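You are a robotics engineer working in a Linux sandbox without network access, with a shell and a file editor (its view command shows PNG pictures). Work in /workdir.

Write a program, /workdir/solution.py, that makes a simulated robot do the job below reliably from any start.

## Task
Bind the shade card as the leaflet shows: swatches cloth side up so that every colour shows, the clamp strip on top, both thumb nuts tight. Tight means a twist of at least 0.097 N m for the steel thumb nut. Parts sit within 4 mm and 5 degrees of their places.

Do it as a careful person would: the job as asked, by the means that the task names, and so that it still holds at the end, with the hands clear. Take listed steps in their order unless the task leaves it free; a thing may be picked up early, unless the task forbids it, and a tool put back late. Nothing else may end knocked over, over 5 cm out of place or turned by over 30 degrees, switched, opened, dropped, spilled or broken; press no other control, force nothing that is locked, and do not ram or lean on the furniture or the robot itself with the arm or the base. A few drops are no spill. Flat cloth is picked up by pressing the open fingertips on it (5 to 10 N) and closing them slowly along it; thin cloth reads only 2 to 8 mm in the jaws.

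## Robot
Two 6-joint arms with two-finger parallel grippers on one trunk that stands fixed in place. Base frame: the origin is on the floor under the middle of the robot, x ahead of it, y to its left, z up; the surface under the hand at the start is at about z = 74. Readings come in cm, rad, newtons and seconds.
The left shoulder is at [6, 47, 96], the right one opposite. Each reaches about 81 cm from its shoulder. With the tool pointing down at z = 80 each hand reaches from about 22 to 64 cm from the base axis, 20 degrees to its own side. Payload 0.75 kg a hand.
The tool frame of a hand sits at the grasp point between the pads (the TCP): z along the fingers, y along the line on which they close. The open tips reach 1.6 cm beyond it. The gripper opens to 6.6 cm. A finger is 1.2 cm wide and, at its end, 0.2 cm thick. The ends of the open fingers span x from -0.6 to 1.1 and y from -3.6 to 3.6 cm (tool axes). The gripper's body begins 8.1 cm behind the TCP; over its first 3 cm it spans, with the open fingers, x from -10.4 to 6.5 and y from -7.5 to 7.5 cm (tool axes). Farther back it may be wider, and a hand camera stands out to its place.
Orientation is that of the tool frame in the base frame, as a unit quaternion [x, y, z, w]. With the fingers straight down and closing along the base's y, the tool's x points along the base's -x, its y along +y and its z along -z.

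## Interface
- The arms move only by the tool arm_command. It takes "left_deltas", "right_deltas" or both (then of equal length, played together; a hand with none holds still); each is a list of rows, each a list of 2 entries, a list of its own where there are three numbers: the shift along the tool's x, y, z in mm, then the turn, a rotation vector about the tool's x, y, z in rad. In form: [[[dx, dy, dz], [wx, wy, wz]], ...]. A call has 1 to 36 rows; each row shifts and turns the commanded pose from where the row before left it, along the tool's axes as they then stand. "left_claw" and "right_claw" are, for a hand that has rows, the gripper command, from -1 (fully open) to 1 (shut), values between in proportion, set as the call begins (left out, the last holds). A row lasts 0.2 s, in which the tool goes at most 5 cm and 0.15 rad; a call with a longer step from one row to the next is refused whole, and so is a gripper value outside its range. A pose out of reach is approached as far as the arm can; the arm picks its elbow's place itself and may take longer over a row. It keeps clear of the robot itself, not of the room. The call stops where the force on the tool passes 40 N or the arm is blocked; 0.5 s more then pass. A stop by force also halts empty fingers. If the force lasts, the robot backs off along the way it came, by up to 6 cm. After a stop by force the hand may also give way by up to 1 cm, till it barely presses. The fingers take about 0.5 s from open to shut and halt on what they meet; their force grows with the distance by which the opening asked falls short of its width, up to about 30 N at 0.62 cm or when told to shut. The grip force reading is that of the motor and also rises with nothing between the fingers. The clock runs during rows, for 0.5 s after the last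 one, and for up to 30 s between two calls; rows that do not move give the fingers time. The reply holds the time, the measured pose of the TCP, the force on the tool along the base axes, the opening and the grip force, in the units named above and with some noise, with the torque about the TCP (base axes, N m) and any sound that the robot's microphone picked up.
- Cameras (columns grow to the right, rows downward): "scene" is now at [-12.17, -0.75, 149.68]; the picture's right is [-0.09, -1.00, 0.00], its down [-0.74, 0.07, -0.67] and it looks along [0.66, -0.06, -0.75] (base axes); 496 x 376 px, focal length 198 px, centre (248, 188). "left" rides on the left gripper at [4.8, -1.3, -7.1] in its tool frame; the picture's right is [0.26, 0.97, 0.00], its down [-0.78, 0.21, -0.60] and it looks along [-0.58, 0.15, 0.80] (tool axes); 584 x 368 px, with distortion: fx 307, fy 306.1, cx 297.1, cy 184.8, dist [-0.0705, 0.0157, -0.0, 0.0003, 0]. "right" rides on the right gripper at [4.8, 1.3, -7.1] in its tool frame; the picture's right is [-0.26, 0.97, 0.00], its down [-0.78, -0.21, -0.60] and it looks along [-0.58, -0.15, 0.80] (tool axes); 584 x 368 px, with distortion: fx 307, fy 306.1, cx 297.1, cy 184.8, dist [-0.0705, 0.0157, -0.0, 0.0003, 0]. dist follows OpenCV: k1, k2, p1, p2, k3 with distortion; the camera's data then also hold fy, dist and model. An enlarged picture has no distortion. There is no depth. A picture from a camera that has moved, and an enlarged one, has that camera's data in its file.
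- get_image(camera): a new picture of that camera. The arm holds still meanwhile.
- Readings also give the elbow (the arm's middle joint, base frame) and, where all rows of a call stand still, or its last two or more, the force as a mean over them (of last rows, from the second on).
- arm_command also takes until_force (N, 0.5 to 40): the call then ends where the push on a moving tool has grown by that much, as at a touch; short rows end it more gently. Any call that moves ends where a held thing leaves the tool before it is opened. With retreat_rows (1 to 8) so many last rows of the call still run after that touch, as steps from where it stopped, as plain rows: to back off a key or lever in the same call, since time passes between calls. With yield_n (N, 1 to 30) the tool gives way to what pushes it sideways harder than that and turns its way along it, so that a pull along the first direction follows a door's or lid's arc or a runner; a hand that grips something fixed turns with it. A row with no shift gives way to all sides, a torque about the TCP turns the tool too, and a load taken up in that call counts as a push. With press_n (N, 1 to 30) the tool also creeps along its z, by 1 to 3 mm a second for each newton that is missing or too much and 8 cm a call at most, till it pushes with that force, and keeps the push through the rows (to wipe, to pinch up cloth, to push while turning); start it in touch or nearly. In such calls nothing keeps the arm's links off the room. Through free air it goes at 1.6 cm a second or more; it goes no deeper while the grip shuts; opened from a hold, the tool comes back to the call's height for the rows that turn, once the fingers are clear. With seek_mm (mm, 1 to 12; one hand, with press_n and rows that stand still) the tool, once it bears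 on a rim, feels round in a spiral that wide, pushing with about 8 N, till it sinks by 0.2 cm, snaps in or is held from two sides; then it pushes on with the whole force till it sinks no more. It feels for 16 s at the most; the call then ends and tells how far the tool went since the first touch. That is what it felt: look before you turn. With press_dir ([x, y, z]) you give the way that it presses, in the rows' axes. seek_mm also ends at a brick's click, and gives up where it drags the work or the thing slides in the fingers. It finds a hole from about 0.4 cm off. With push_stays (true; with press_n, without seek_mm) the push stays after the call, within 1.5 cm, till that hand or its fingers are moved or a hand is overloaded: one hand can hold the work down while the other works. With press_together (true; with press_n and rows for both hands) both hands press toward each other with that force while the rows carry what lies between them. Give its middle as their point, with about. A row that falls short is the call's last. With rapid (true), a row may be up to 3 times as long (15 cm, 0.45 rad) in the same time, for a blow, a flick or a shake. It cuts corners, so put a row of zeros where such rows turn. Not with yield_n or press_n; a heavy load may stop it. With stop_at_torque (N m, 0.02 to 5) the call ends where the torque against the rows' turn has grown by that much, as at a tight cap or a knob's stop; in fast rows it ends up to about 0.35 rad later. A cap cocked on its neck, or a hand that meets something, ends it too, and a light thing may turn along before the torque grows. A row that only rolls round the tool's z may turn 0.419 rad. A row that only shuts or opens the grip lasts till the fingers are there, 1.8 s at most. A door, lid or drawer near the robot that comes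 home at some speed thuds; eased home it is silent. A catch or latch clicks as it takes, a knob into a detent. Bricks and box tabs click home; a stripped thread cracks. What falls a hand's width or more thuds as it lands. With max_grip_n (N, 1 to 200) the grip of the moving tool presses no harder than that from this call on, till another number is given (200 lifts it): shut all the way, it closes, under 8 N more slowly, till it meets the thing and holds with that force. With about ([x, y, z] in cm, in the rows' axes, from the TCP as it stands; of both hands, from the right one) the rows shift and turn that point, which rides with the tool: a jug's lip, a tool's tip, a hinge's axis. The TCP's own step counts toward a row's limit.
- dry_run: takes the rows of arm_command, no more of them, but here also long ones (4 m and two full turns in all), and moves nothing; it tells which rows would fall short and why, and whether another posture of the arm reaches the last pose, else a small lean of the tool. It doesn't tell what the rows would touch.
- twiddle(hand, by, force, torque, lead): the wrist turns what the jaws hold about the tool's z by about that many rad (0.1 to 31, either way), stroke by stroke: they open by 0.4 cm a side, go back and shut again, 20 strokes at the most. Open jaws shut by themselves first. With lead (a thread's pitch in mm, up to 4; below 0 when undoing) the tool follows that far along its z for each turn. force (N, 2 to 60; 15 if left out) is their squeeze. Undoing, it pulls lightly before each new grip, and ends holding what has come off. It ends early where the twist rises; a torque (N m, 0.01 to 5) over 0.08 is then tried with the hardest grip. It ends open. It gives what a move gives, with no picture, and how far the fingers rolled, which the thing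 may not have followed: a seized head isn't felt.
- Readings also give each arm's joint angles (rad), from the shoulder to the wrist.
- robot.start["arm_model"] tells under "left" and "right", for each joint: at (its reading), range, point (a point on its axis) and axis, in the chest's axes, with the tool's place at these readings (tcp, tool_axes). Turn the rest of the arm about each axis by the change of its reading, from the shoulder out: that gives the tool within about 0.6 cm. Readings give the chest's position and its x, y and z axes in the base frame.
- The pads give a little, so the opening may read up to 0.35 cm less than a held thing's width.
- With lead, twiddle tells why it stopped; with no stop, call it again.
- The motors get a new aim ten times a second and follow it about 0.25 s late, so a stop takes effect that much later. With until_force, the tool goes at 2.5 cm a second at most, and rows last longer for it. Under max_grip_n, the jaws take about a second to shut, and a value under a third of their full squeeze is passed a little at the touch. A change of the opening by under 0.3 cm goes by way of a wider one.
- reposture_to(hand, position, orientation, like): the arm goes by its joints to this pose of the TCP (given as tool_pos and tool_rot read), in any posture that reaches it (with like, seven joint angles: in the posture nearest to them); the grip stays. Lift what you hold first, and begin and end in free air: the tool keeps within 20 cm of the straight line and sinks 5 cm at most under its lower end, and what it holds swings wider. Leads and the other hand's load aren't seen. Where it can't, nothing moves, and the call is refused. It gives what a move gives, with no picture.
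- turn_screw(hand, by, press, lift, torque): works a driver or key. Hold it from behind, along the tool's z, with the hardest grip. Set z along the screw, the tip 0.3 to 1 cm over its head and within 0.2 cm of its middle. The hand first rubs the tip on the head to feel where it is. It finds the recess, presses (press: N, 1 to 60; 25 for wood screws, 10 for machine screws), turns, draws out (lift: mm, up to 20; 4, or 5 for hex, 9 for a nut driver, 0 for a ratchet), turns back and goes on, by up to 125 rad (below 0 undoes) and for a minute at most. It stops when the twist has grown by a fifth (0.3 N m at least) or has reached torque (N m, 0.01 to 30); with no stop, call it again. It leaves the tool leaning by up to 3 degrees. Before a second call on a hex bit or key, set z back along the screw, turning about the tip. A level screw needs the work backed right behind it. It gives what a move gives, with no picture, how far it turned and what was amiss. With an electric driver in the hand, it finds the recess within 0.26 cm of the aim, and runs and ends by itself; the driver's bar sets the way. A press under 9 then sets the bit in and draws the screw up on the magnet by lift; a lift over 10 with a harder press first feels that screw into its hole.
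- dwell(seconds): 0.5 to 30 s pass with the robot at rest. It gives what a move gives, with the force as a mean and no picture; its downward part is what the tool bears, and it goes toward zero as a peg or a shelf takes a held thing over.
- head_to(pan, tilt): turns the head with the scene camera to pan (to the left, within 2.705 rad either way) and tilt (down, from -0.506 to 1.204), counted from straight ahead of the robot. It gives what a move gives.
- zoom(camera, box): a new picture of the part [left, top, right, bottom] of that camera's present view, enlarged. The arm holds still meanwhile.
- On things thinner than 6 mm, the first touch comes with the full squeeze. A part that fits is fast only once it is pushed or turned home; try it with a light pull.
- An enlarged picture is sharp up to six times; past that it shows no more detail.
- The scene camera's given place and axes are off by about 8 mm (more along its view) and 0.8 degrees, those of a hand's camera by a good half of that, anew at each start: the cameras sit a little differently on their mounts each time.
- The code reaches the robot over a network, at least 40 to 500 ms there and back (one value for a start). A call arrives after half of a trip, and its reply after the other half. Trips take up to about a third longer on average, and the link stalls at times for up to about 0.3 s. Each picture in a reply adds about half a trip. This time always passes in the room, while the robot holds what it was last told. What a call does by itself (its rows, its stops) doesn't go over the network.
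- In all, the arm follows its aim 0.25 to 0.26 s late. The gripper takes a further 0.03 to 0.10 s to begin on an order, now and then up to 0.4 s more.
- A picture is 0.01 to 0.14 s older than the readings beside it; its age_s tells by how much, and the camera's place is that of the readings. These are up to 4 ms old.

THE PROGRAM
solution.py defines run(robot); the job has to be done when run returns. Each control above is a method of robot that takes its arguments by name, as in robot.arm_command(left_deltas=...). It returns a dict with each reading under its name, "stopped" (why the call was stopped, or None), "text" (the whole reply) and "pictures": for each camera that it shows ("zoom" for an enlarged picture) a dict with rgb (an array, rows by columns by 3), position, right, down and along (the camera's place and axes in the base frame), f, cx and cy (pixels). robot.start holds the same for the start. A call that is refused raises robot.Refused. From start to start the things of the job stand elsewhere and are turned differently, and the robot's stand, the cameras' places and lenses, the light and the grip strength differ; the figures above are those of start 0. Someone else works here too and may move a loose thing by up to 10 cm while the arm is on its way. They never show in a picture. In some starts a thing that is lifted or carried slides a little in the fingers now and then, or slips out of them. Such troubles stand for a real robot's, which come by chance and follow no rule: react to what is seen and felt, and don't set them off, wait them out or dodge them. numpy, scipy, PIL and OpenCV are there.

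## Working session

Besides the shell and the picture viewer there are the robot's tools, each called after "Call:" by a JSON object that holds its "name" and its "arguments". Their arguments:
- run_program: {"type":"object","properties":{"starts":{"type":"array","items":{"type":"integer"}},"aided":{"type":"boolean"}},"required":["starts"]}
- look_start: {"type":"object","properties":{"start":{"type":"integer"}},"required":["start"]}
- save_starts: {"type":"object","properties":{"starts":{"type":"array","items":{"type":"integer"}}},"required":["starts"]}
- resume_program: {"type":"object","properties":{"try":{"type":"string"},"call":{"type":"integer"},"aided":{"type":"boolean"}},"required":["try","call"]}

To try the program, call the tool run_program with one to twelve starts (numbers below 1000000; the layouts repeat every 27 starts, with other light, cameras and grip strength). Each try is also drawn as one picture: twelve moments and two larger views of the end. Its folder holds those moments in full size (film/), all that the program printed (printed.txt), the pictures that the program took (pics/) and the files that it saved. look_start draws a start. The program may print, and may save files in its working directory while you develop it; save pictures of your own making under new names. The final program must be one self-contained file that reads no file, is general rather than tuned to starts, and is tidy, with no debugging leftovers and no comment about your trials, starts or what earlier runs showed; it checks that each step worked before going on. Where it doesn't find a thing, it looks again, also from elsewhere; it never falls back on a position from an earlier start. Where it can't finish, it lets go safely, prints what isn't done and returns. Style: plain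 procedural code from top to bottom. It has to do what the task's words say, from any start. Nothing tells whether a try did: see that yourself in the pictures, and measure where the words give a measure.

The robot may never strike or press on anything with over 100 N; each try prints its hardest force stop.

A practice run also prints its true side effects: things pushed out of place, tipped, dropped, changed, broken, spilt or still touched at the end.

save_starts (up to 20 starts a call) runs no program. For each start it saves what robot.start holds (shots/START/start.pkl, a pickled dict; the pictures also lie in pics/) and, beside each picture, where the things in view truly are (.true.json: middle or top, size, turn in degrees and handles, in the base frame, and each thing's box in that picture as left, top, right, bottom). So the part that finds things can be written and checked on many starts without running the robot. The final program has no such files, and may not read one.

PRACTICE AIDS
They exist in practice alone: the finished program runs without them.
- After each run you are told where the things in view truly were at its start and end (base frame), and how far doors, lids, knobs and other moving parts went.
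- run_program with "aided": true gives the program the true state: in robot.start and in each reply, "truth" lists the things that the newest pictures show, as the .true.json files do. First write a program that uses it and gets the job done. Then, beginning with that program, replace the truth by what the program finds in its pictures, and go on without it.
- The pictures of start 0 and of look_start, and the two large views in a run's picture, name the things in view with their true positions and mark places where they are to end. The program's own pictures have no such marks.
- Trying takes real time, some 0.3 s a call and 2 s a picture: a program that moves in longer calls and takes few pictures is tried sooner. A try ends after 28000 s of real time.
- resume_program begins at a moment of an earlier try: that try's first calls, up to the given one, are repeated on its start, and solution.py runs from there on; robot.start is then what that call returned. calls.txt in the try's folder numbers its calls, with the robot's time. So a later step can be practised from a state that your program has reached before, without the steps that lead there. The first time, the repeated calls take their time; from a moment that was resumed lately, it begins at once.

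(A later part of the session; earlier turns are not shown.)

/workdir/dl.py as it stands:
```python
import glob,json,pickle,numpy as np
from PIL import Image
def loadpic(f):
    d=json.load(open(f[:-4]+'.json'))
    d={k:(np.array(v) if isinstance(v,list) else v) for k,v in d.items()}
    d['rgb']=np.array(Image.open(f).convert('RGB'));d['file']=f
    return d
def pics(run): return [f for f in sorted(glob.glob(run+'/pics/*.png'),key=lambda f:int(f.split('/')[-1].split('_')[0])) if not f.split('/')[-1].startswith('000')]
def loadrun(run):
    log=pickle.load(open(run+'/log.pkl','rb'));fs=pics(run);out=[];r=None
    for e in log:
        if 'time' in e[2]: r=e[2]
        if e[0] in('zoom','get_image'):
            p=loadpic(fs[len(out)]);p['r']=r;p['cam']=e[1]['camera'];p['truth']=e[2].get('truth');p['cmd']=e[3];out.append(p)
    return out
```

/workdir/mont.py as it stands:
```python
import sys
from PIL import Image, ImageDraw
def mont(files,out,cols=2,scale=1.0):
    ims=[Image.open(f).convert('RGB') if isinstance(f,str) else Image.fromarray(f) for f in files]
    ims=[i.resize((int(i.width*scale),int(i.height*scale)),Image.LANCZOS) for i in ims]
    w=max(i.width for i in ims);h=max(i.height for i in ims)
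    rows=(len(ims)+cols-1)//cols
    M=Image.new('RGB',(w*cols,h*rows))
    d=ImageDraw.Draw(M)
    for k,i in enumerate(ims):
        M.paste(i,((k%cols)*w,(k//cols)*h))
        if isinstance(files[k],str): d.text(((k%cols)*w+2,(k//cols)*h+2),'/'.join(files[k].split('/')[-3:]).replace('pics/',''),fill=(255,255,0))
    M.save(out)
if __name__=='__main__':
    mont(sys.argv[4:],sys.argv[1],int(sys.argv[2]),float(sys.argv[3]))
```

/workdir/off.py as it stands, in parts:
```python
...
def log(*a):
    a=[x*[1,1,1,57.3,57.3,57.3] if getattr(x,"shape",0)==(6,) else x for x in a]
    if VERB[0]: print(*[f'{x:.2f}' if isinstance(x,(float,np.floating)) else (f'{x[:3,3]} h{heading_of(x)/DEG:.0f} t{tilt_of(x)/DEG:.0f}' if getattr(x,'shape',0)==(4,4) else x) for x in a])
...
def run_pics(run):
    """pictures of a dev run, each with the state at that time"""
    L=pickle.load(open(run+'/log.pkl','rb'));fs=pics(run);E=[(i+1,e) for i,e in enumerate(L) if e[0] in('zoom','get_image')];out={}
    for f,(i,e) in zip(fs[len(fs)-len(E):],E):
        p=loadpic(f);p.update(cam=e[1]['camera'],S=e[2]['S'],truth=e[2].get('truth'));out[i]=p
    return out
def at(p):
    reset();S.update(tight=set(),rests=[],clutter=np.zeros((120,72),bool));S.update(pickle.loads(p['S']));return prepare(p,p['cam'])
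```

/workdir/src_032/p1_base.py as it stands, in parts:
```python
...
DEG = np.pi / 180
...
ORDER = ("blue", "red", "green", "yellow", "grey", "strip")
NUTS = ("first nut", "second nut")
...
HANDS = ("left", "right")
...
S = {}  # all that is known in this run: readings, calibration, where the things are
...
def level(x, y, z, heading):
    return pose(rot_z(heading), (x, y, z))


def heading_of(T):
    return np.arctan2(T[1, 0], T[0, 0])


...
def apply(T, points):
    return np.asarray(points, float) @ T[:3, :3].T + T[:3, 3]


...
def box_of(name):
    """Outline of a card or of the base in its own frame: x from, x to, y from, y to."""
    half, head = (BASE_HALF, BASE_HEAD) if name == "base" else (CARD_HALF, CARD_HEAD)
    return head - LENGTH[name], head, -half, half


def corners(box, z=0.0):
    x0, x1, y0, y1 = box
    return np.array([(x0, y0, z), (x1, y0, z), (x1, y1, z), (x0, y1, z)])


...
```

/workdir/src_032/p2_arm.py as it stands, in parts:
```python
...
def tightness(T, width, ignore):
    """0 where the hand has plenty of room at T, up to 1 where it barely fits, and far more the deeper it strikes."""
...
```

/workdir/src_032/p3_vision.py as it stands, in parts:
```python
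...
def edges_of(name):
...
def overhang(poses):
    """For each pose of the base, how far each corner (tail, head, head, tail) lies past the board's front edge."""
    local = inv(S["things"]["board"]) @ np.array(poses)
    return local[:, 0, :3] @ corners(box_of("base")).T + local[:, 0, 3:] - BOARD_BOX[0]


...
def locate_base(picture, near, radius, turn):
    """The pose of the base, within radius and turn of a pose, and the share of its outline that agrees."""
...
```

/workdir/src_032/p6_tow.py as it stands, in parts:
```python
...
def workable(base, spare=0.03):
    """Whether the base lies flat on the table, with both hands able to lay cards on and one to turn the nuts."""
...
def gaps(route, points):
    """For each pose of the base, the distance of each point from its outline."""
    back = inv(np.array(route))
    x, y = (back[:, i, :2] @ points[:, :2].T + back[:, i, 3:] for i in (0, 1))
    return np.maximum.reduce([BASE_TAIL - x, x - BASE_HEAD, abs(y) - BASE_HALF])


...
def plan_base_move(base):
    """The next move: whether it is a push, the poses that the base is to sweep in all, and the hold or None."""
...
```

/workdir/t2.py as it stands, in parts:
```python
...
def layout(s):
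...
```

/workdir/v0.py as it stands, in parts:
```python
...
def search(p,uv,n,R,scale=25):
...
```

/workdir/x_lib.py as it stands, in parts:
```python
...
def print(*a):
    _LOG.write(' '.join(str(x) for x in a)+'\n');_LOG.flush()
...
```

View /workdir/m.png

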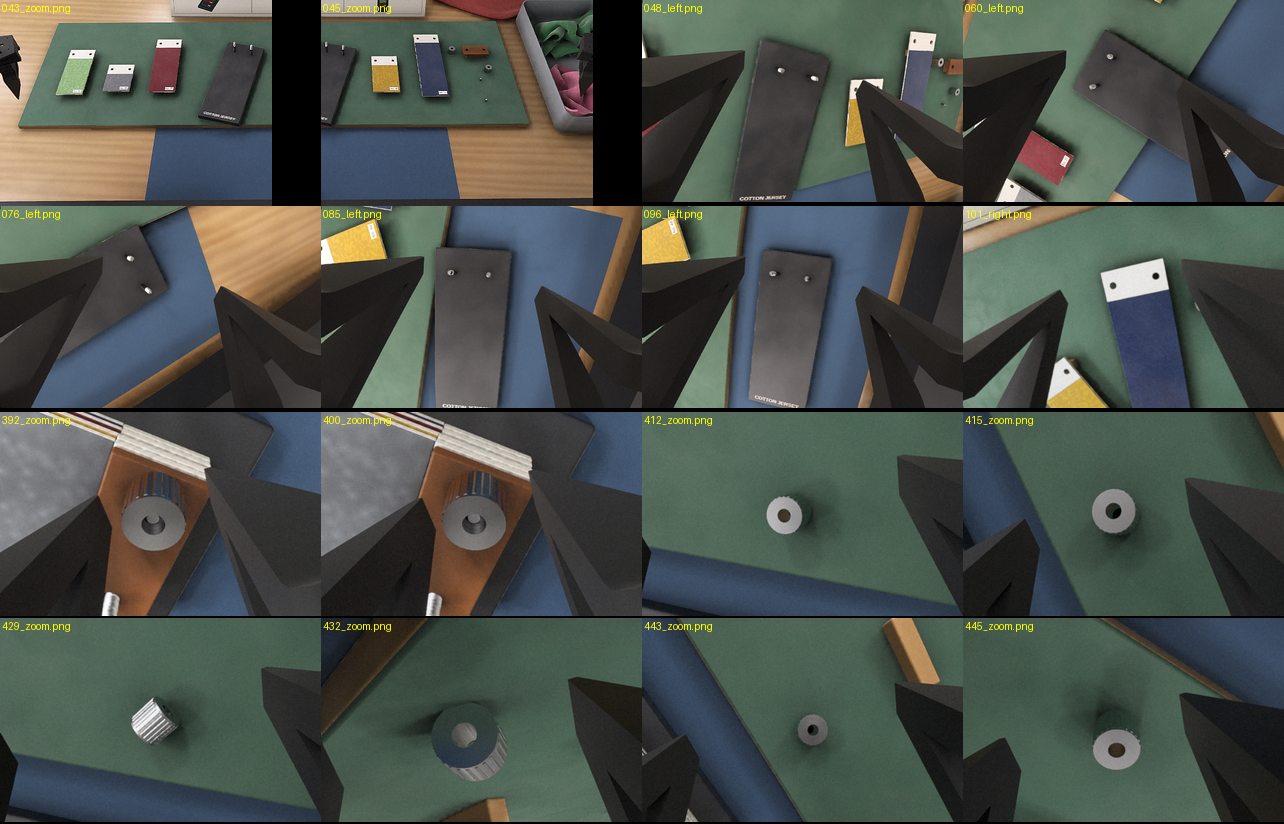

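```bash
cd /workdir; cat t12.py; cat off.py | head -60; python - <<'E'
import glob,re,numpy as np
for f in sorted(glob.glob('runs/02[89]_*/log.txt')+glob.glob('runs/03[01]_*/log.txt')):
    seen=set()
    for l in open(f):
        m=re.search(r'see_card (\w+) ([\d.]+) \d+ \[(.*)\]',l)
        if m and m[1] not in seen:
            seen.add(m[1]); v=np.array(m[3].split(),float)
            if np.hypot(*v[:2])>0.6 or abs(v[5])>2: print(f[5:-8],int(f[14:-8])%27,m[1],m[2],v)
E
```

```text
from t2 import *
import multiprocessing as mp
def one(a):
    s,k=a;rng=np.random.default_rng(100*s+k);layout(s);S['missed']=[];S['tight']=set();t0=time.process_time()
    S['things']['base'][2,3]=76.4
    for h in HANDS:S['error'][h][:6]=rng.uniform(-1.8,1.8,6)*[0.025,0.025,0.03,0.05,0.035,0.08]
    B=S['things']['base']=S['things']['base']@level(*rng.normal(0,.3,2),0,rng.normal()*.01)
    o='';worst=9
    cards=np.vstack([apply(T,np.vstack([edges_of(n)[::2,:3],corners(box_of(n))])) for n,T in S['things'].items() if n in ORDER])
    for it in range(10):
        B=S['things']['base']
        if workable(B):break
        pu,sw,op=plan_base_move(B)
        if op is None:o+='NONE';break
        o+=f'{"P"*int(pu)}{op[1][0]}{len(op[4])}';S['base seen by']=op[1];worst=min(worst,gaps(op[4],cards).min())
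        B=op[4][max(-1-3*pu,-len(op[4]))];B=B@level(*rng.normal(0,.3,2),0,rng.normal()*.025)
        S['things']['base']=level(*B[:2,3],75.2 if overhang([B]).max()<0 else 76.4,heading_of(B))
    else:o+='LOOP'
    return f'{o} g{worst:.1f} t{time.process_time()-t0:.0f}'
if __name__=='__main__':
    L=[int(a) for a in sys.argv[2:]] or range(27);n=int(sys.argv[1])
    with mp.Pool() as p:R=p.map(one,[(s,k) for s in L for k in range(n)])
    for i,s in enumerate(L):print(s,' | '.join(R[i*n:i*n+n]))
import glob,sys
for f in sorted(glob.glob('/workdir/src/p[0-9]*.py')): exec(compile(open(f).read(),f,'exec'))
from dl import loadpic,loadrun,pics
from mont import mont
import pickle,time
np.set_printoptions(precision=2,suppress=True,linewidth=170)
def reset():
    S.clear();S.update(shoulder={'left':np.array([6,47,96.]),'right':np.array([6,-47,96.])},error={c:np.zeros(9) for c in('left','right','scene')},mount={h:stated_mount(h) for h in HANDS},balance={c:np.ones(3) for c in('left','right','scene')},stack=[],landmarks={},sightings=[])
def prep(p):
    S['reading']=p['r'];return prepare(p,p['cam'])
def draw(p,T,E,im=None,col=(255,0,255),z=1):
    if im is None: im=cv2.resize(p['rgb'],None,fx=z,fy=z,interpolation=cv2.INTER_CUBIC)
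    for u in (pixels(p,apply(T,E[:,:3]))+.5)*z-.5:
        if abs(u).max()<5000: cv2.circle(im,(int(round(u[0])),int(round(u[1]))),1,col,-1)
    return im
VERB=[0]
def log(*a):
    a=[x*[1,1,1,57.3,57.3,57.3] if getattr(x,"shape",0)==(6,) else x for x in a]
    if VERB[0]: print(*[f'{x:.2f}' if isinstance(x,(float,np.floating)) else (f'{x[:3,3]} h{heading_of(x)/DEG:.0f} t{tilt_of(x)/DEG:.0f}' if getattr(x,'shape',0)==(4,4) else x) for x in a])
def check(*a): log(*a)
def run_pics(run):
    """pictures of a dev run, each with the state at that time"""
    L=pickle.load(open(run+'/log.pkl','rb'));fs=pics(run);E=[(i+1,e) for i,e in enumerate(L) if e[0] in('zoom','get_image')];out={}
    for f,(i,e) in zip(fs[len(fs)-len(E):],E):
        p=loadpic(f);p.update(cam=e[1]['camera'],S=e[2]['S'],truth=e[2].get('truth'));out[i]=p
    return out
def at(p):
    reset();S.update(tight=set(),rests=[],clutter=np.zeros((120,72),bool));S.update(pickle.loads(p['S']));return prepare(p,p['cam'])
028_start126 18 yellow 0.95 [  0.65   2.11  -0.18 -20.97   0.6   -0.03]
029_start144 9 yellow 1.00 [ 0.14 -0.02  0.17 -0.19 -0.67  5.3 ]
029_start161 26 yellow 1.00 [-0.09 -0.1   0.13  0.25  0.14  4.97]
030_start175 13 red 0.98 [-0.76 -0.6   0.49  0.55  0.84 -0.83]
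031_start203 14 yellow 1.00 [-0.04  0.03 -0.08 -0.04  0.33 21.57]
```

```bash
cd /workdir; cat t2.py | head -30; for r in 028_start126 029_start144 029_start161 031_start203; do grep -E "lead|push|moved base" runs/$r/log.txt | cut -c1-190; echo; done
```

```text
from off import *
import json
def log(*a): pass
SW={'blue':(55,-22),'red':(55,17.5),'green':(53,37.5),'yellow':(52,-11.5),'grey':(51,27.5),'strip':(59,-33)}
def layout(s):
    reset();th={}
    for c in ['scene','left','right']:
        for t in json.load(open(f'shots/{s}/pics/000_{c}.true.json'))['things']: th[(t['name'],tuple(t['centre']))]=t
    S['base seen by']=None;S.update(things={},rests=[],clutter=np.zeros((120,72),bool));S['clutter'][:17,18:56]=1;k=0
    for t in th.values():
        n=t['name'].split()[-1];h=(t.get('yaw',0)+90)*DEG
        if n=='board':
            B=S['things']['board']=level(*t['centre'],h)
            for m in SW:S['things'][m]=B@shift(SW[m][0]-55+LENGTH[m]/2-1.4,SW[m][1]-3,1.2+THICK[m])
        if n=='base':S['things']['base']=level(*t['centre'][:2],76.2,h)@shift(8.5)@from_vector([0,0,0,t['tilt']*DEG,0,0])
        if n=='nut':S['things'][NUTS[k]]=shift(*t['centre']);k+=1
if __name__=='__main__':
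  ims=[]
  for s in (0,2,3,26):
    layout(s);S['missed']=[];S['things']['base'][2,3]=76.4;t0=time.time();im=np.full((260,300,3),255,np.uint8)
    px=lambda P:np.c_[150-P[:,1]*4,300-P[:,0]*4].round().astype(np.int32)
    for T,b in obstacles():cv2.polylines(im,[px(apply(T,corners(b)))],True,(0,0,0),1)
    o=f'{s}:'
    for it in range(8):
        B=S['things']['base']
        if workable(B):break
        pu,sw,op=plan_base_move(B)
        if op is None:o+=' NONE';break
        o+=f' {"PUSH"*int(pu)}{op[1]} c{op[0]:.1f} n{len(op[4])}'
        for T in op[4][::4]+op[4][-1:]:cv2.polylines(im,[px(apply(T,corners(box_of('base'))))],True,[(255,0,0),(0,160,0),(0,0,255)][it%3],1)
[37 86s] lead 0.00 right [49.36 -7.13 78.7 ] h30.3 t180.0 23 of 48 [30.69 -8.52 76.7 ] h-171.1 t0.0
[42 106s] moved base [ 30.82 -10.82  78.76] cmd- [0.32 0.71 1.38] F [3.8, 3.2, -5.6] w 0.47 27.50
[47 113s] push 0.31 right [ 48.4  -14.13  77.16] h-176.4 t162.0 31 of 31 [28.3  -6.08 75.2 ] h-93.2 t0.0
[52 140s] moved base [35.53 10.67 77.47] cmd- [0.57 0.62 2.02] F [0.0, 0.8, -0.9] w 0.38 0.10

[52 129s] lead 0.00 right [46.14 -6.14 79.42] h-11.9 t174.3 37 of 37 [ 28.22 -10.12  75.5 ] h-77.7 t0.0
[58 158s] moved base [ 26.06 -10.73  77.54] cmd- [0.45 0.87 1.18] F [-1.2, -1.0, -0.4] w 0.46 28.80

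[37 88s] lead 0.56 left [54.12  1.9  78.73] h117.0 t148.0 14 of 40 [46.98  1.27 76.7 ] h-19.0 t0.0
[41 108s] moved base [46.64 -0.49 79.02] cmd- [ 0.16 -0.52  2.07] F [6.8, -6.2, -5.1] w 0.47 33.50
[46 117s] lead 0.31 left [46.89 -0.31 78.74] h101.2 t162.0 33 of 33 [ 27.97 -10.13  75.5 ] h-79.3 t0.0
[51 143s] moved base [ 26.26 -10.14  77.73] cmd- [-0.03 -1.    2.25] F [-1.8, 3.7, -0.5] w 0.47 32.60

[54 140s] lead 0.56 left [54.05  4.69 78.73] h118.1 t148.0 14 of 43 [46.26 -0.47 76.7 ] h-13.9 t0.0
[58 158s] moved base [47.45  1.89 79.12] cmd- [-0.23 -0.8   1.86] F [8.7, -4.5, -2.3] w 0.47 32.20
[63 169s] lead 0.56 left [46.93 -2.06 78.73] h131.2 t148.0 30 of 47 [ 37.8  -12.38  76.7 ] h-50.1 t0.0
[68 196s] moved base [ 36.9  -13.02  78.85] cmd- [-0.29 -1.16  2.62] F [1.5, 5.3, -3.1] w 0.46 32.60
[73 206s] lead 0.56 left [ 37.11 -12.82  78.59] h82.5 t147.6 14 of 14 [ 29.97 -10.83  75.5 ] h-99.6 t0.0
[77 221s] moved base [ 28.4  -10.18  77.7 ] cmd- [-0.03 -0.88  2.2 ] F [10.6, -11.5, -0.2] w 0.46 33.40
```

```bash
cd /workdir; nproc; cat > t24.py <<'E'
from t2 import *
import multiprocessing as mp
def one(a):
    s,k=a;rng=np.random.default_rng(100*s+k);layout(s);S['missed']=[];S['tight']=set();t0=time.process_time()
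    S['things']['base'][2,3]=76.4
    for h in HANDS:S['error'][h][:6]=rng.uniform(-1.8,1.8,6)*[0.025,0.025,0.03,0.05,0.035,0.08]
    B=S['things']['base']=S['things']['base']@level(*rng.normal(0,.3,2),0,rng.normal()*.01)
    o='';worst=9;hw=0
    cards=np.vstack([apply(T,np.vstack([edges_of(n)[::2,:3],corners(box_of(n))])) for n,T in S['things'].items() if n in ORDER])
    for it in range(10):
        B=S['things']['base']
        if workable(B):break
        pu,sw,op=plan_base_move(B)
        if op is None:o+='NONE';break
        o+=f'{"P"*int(pu)}{op[1][0]}{len(op[4])}';S['base seen by']=op[1];worst=min(worst,gaps(op[4][2:] or op[4],cards).min())
        del S['things']['base'];hw=max(hw,max(tightness(T@op[3],0.4,NUTS) for T in op[4]))
        B=op[4][max(-1-3*pu,-len(op[4]))];B=B@level(*rng.normal(0,.3,2),0,rng.normal()*.025)
        S['things']['base']=level(*B[:2,3],75.2 if overhang([B]).max()<0 else 76.4,heading_of(B))
    else:o+='LOOP'
    return f'{o} g{worst:.1f} h{hw:.1f} t{time.process_time()-t0:.0f}'
if __name__=='__main__':
    L=[int(a) for a in sys.argv[2:]] or range(27);n=int(sys.argv[1])
    with mp.Pool() as p:R=p.map(one,[(s,k) for s in L for k in range(n)])
    for i,s in enumerate(L):print(s,' | '.join(R[i*n:i*n+n]))
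E
OMP_NUM_THREADS=1 timeout 560 python t24.py 3
```

```text
2
0 r14r14r25 g3.5 h100.0 t3 | l14l14l26 g2.5 h0.0 t4 | l6l14l30 g2.8 h0.0 t8
1 l14l14l24 g1.8 h0.0 t5 | l9l14l32 g2.2 h0.0 t8 | l6l14l32 g2.3 h0.0 t10
2 l14l14l26 g2.3 h100.0 t10 | l14l14l25 g3.0 h0.0 t8 | l9l14l14l18 g2.5 h0.0 t10
3 l9l14l14l15l4Pl9 g-0.6 h0.0 t22 | l9l14l25 g-0.2 h100.0 t16 | l6l14l14l19 g0.1 h0.0 t27
4 r35Pr16 g2.3 h100.0 t2 | r34r8Pr19 g2.0 h100.0 t3 | r34r8Pr19 g1.9 h100.0 t3
5 r14r30 g1.8 h100.0 t1 | r14r28 g2.0 h100.0 t1 | r14r29 g2.2 h100.0 t2
6 l12Pl12 g4.3 h0.0 t1 | l15Pl10 g3.5 h0.0 t1 | l15Pl12 g3.5 h0.0 t1
7 r26Pr25 g2.2 h1.0 t3 | l13Pl25 g2.3 h0.0 t2 | l12Pl25 g2.3 h0.0 t2
8 l38Pl22 g2.4 h100.0 t2 | r34Pr25r8 g2.5 h100.0 t2 | l38Pl22 g2.5 h100.0 t3
9 r37 g-0.3 h0.0 t4 | r37 g-0.3 h0.0 t4 | r36 g0.1 h0.0 t4
10 r13Pr21 g0.7 h0.0 t2 | r14r8Pr18 g0.6 h0.1 t2 | r14Pr21 g0.7 h0.0 t1
11 l14l29 g1.6 h0.0 t3 | r14r31 g0.2 h100.0 t4 | l14l34 g1.2 h0.0 t4
12 r25Pr13 g2.0 h0.0 t1 | r21Pr17 g2.4 h0.0 t2 | r27Pr14 g2.2 h0.0 t2
13 Pr9r9 g4.6 h100.0 t1 | Pr9r8 g5.2 h100.0 t1 | Pr8r10 g5.7 h100.0 t1
14 l14l36 g2.4 h0.0 t3 | l14l29 g1.9 h0.0 t3 | l14l27 g2.1 h0.0 t1
15 l14l14l23 g2.7 h0.0 t7 | l14l14l25 g2.4 h0.0 t6 | l14l14l27 g2.0 h0.0 t8
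16 l14l32 g2.2 h0.0 t1 | l14l14l21 g2.5 h0.0 t1 | l14l32 g3.4 h0.0 t1
17 r18Pr25 g2.3 h0.0 t3 | r19Pr26 g2.4 h0.0 t2 | r18Pr26 g2.2 h0.0 t3
18 r23Pr30 g2.5 h0.4 t2 | r24Pr29 g2.9 h0.4 t2 | r24Pr30 g2.6 h0.0 t2
19 r22 g-4.4 h0.0 t0 | r22 g-3.9 h0.0 t0 | r21 g-4.0 h0.0 t0
20 l14l27 g2.6 h0.0 t1 | r14r27 g2.6 h0.0 t2 | l14l27 g2.3 h100.0 t2
21 l14l14l24 g2.0 h0.0 t8 | l14l14l25 g2.3 h0.0 t6 | l14l14l26 g2.1 h0.0 t5
22 l9r14r14r20 g2.1 h0.0 t12 | r14r14r24 g2.0 h100.0 t7 | l3r14r14r22 g3.6 h0.0 t13
23 Pr12r10 g3.2 h1.0 t2 | Pr12 g3.6 h0.3 t1 | Pr12 g3.5 h0.4 t1
24 l30l16Pl23 g1.9 h0.0 t5 | l30l18Pl20 g2.7 h0.0 t4 | l30l17Pl22 g2.4 h0.0 t4
25 l14l27 g2.3 h0.0 t1 | l14l26 g2.0 h0.0 t1 | l14l26 g2.2 h0.0 t1
26 l14l27l11l24 g-0.9 h100.0 t8 | l14l28 g0.2 h0.0 t7 | l14l26 g1.1 h0.0 t6
```

```bash
cd /workdir; grep -E "^\[(5[4-9]|6[0-9]|7[0-9]) " runs/031_start203/log.txt | cut -c1-170; cat > t25.py <<'E'
from off import *
P=run_pics('runs/031_start203')
for c in (54,63,73):
    p=at(P[c]);S.setdefault('missed',[])
    T,a=locate_base(p,S['things']['base'],5,24*DEG);S['things']['base']=T;S['base seen by']='left'
    print(c,[(t['name'][:6],t['centre'],t.get('yaw')) for t in P[c]['truth'] if 'yellow' in t['name'] or 'base' in t['name']])
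    pu,sw,op=plan_base_move(T)
    cards=apply(S['things']['yellow'],corners(box_of('yellow')))
    print(cards[:,:2].ravel())
    print([(round(R[0,3],1),round(R[1,3],1),round(R[2,3],1),round(heading_of(R)/DEG),round(g,1)) for R,g in zip(op[4],gaps(op[4],cards).min(1))][::2].__repr__().replace('np.float64',''))
E
python t25.py
```

```text
[54 140s] base candidate [54.03  2.6  76.4 ] h-2.0 t0.0 True 0.97 [-0.   -0.06 -0.    0.   -0.01  0.1 ]
[54 140s] see_base left 0.96
[54 140s] base [54.03  2.6  76.4 ] h-1.9 t0.0 err [-0.67  0.18  0.    0.   -0.01  0.1 ]
[54 140s] lead 0.56 left [54.05  4.69 78.73] h118.1 t148.0 14 of 43 [46.26 -0.47 76.7 ] h-13.9 t0.0
[58 158s] moved base [47.45  1.89 79.12] cmd- [-0.23 -0.8   1.86] F [8.7, -4.5, -2.3] w 0.47 32.20
[63 169s] base candidate [47.3  -0.16 76.4 ] h-7.9 t0.0 True 0.96 [ 0.01 -0.07  0.01 -0.   -0.   -0.91]
[63 169s] base candidate [47.65  0.1  77.41] h-7.9 t6.2 True 0.60 [-0.43 -0.36 -0.   -0.   -0.   -0.76]
[63 169s] see_base left 0.94
[63 169s] base [47.3  -0.16 76.4 ] h-8.8 t0.0 err [-0.73  0.16  0.   -0.   -0.    0.19]
[63 169s] lead 0.56 left [46.93 -2.06 78.73] h131.2 t148.0 30 of 47 [ 37.8  -12.38  76.7 ] h-50.1 t0.0
[68 196s] moved base [ 36.9  -13.02  78.85] cmd- [-0.29 -1.16  2.62] F [1.5, 5.3, -3.1] w 0.46 32.60
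[73 206s] base candidate [ 38.96 -12.38  76.4 ] h-74.2 t0.0 True 0.75 [ 0.26  0.46 -0.01  0.    0.    0.01]
[73 206s] base candidate [ 39.3  -12.33  76.53] h-74.4 t7.4 True 0.93 [ 0.12 -0.08 -0.01  0.   -0.01  1.3 ]
[73 206s] see_base left 0.89
[73 206s] base [ 39.3  -12.33  76.53] h-73.1 t7.4 err [-0.46 -0.47  1.33  7.07 -2.16  0.07]
[73 206s] lead 0.56 left [ 37.11 -12.82  78.59] h82.5 t147.6 14 of 14 [ 29.97 -10.83  75.5 ] h-99.6 t0.0
[77 221s] moved base [ 28.4  -10.18  77.7 ] cmd- [-0.03 -0.88  2.2 ] F [10.6, -11.5, -0.2] w 0.46 33.40
54 [('shade ', [46.2, 2.7, 77.3], -92.0), ('yellow', [52.0, -11.5, 76.6], -90.0)]
[ 46.15 -14.42  56.75 -14.39  56.74  -8.59  46.14  -8.62]
[((54.0), (2.6), (76.4), -2, (6.6)), ((53.9), (1.0), (76.5), -7, (4.7)), ((53.6), (-0.7), (76.5), -12, (2.6)), ((52.6), (-1.4), (76.6), -14, (3.0)), ((50.8), (-1.1), (76.6), -14, (3.9)), ((49.0), (-0.9), (76.7), -14, (3.7)), ((47.2), (-0.6), (76.7), -14, (3.5))]
63 [('shade ', [39.6, 0.9, 77.3], -99.0), ('yellow', [52.0, -11.5, 76.6], -90.0)]
[ 46.15 -14.42  56.75 -14.39  56.74  -8.59  46.14  -8.62]
[((47.3), (-0.2), (76.4), -9, (4.0)), ((47.5), (1.7), (76.5), -3, (5.9)), ((47.5), (3.5), (76.5), 2, (7.6)), ((47.4), (5.4), (76.6), 7, (9.2)), ((45.6), (5.3), (76.6), 7, (9.4)), ((44.8), (4.3), (76.7), 4, (8.5)), ((44.9), (2.3), (76.7), -1, (6.4)), ((44.7), (0.4), (76.7), -7, (4.2)), ((44.4), (-1.6), (76.7), -13, (2.0)), ((43.8), (-3.5), (76.7), -19, (1.0)), ((43.1), (-5.3), (76.7), -24, (1.3)), ((42.2), (-7.1), (76.7), -30, (1.4)), ((41.1), (-8.8), (76.7), -36, (1.2)), ((39.9), (-10.3), (76.7), -41, (0.9)), ((38.5), (-11.7), (76.7), -47, (3.2))]
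73 [('shade ', [37.4, -4.5, 77.1], -163.0), ('yellow', [52.1, -12.7, 76.6], -68.0)]
[ 46.15 -14.42  56.75 -14.39  56.74  -8.59  46.14  -8.62]
[((39.3), (-12.3), (76.5), -73, (-2.7)), ((38.0), (-12.7), (76.6), -77, (-3.2)), ((37.8), (-11.3), (76.6), -77, (-1.5)), ((36.8), (-10.8), (76.6), -80, (1.3)), ((34.8), (-11.1), (76.7), -85, (4.6)), ((32.9), (-11.1), (76.1), -91, (8.7)), ((30.9), (-11.0), (75.5), -97, (10.3))]
```

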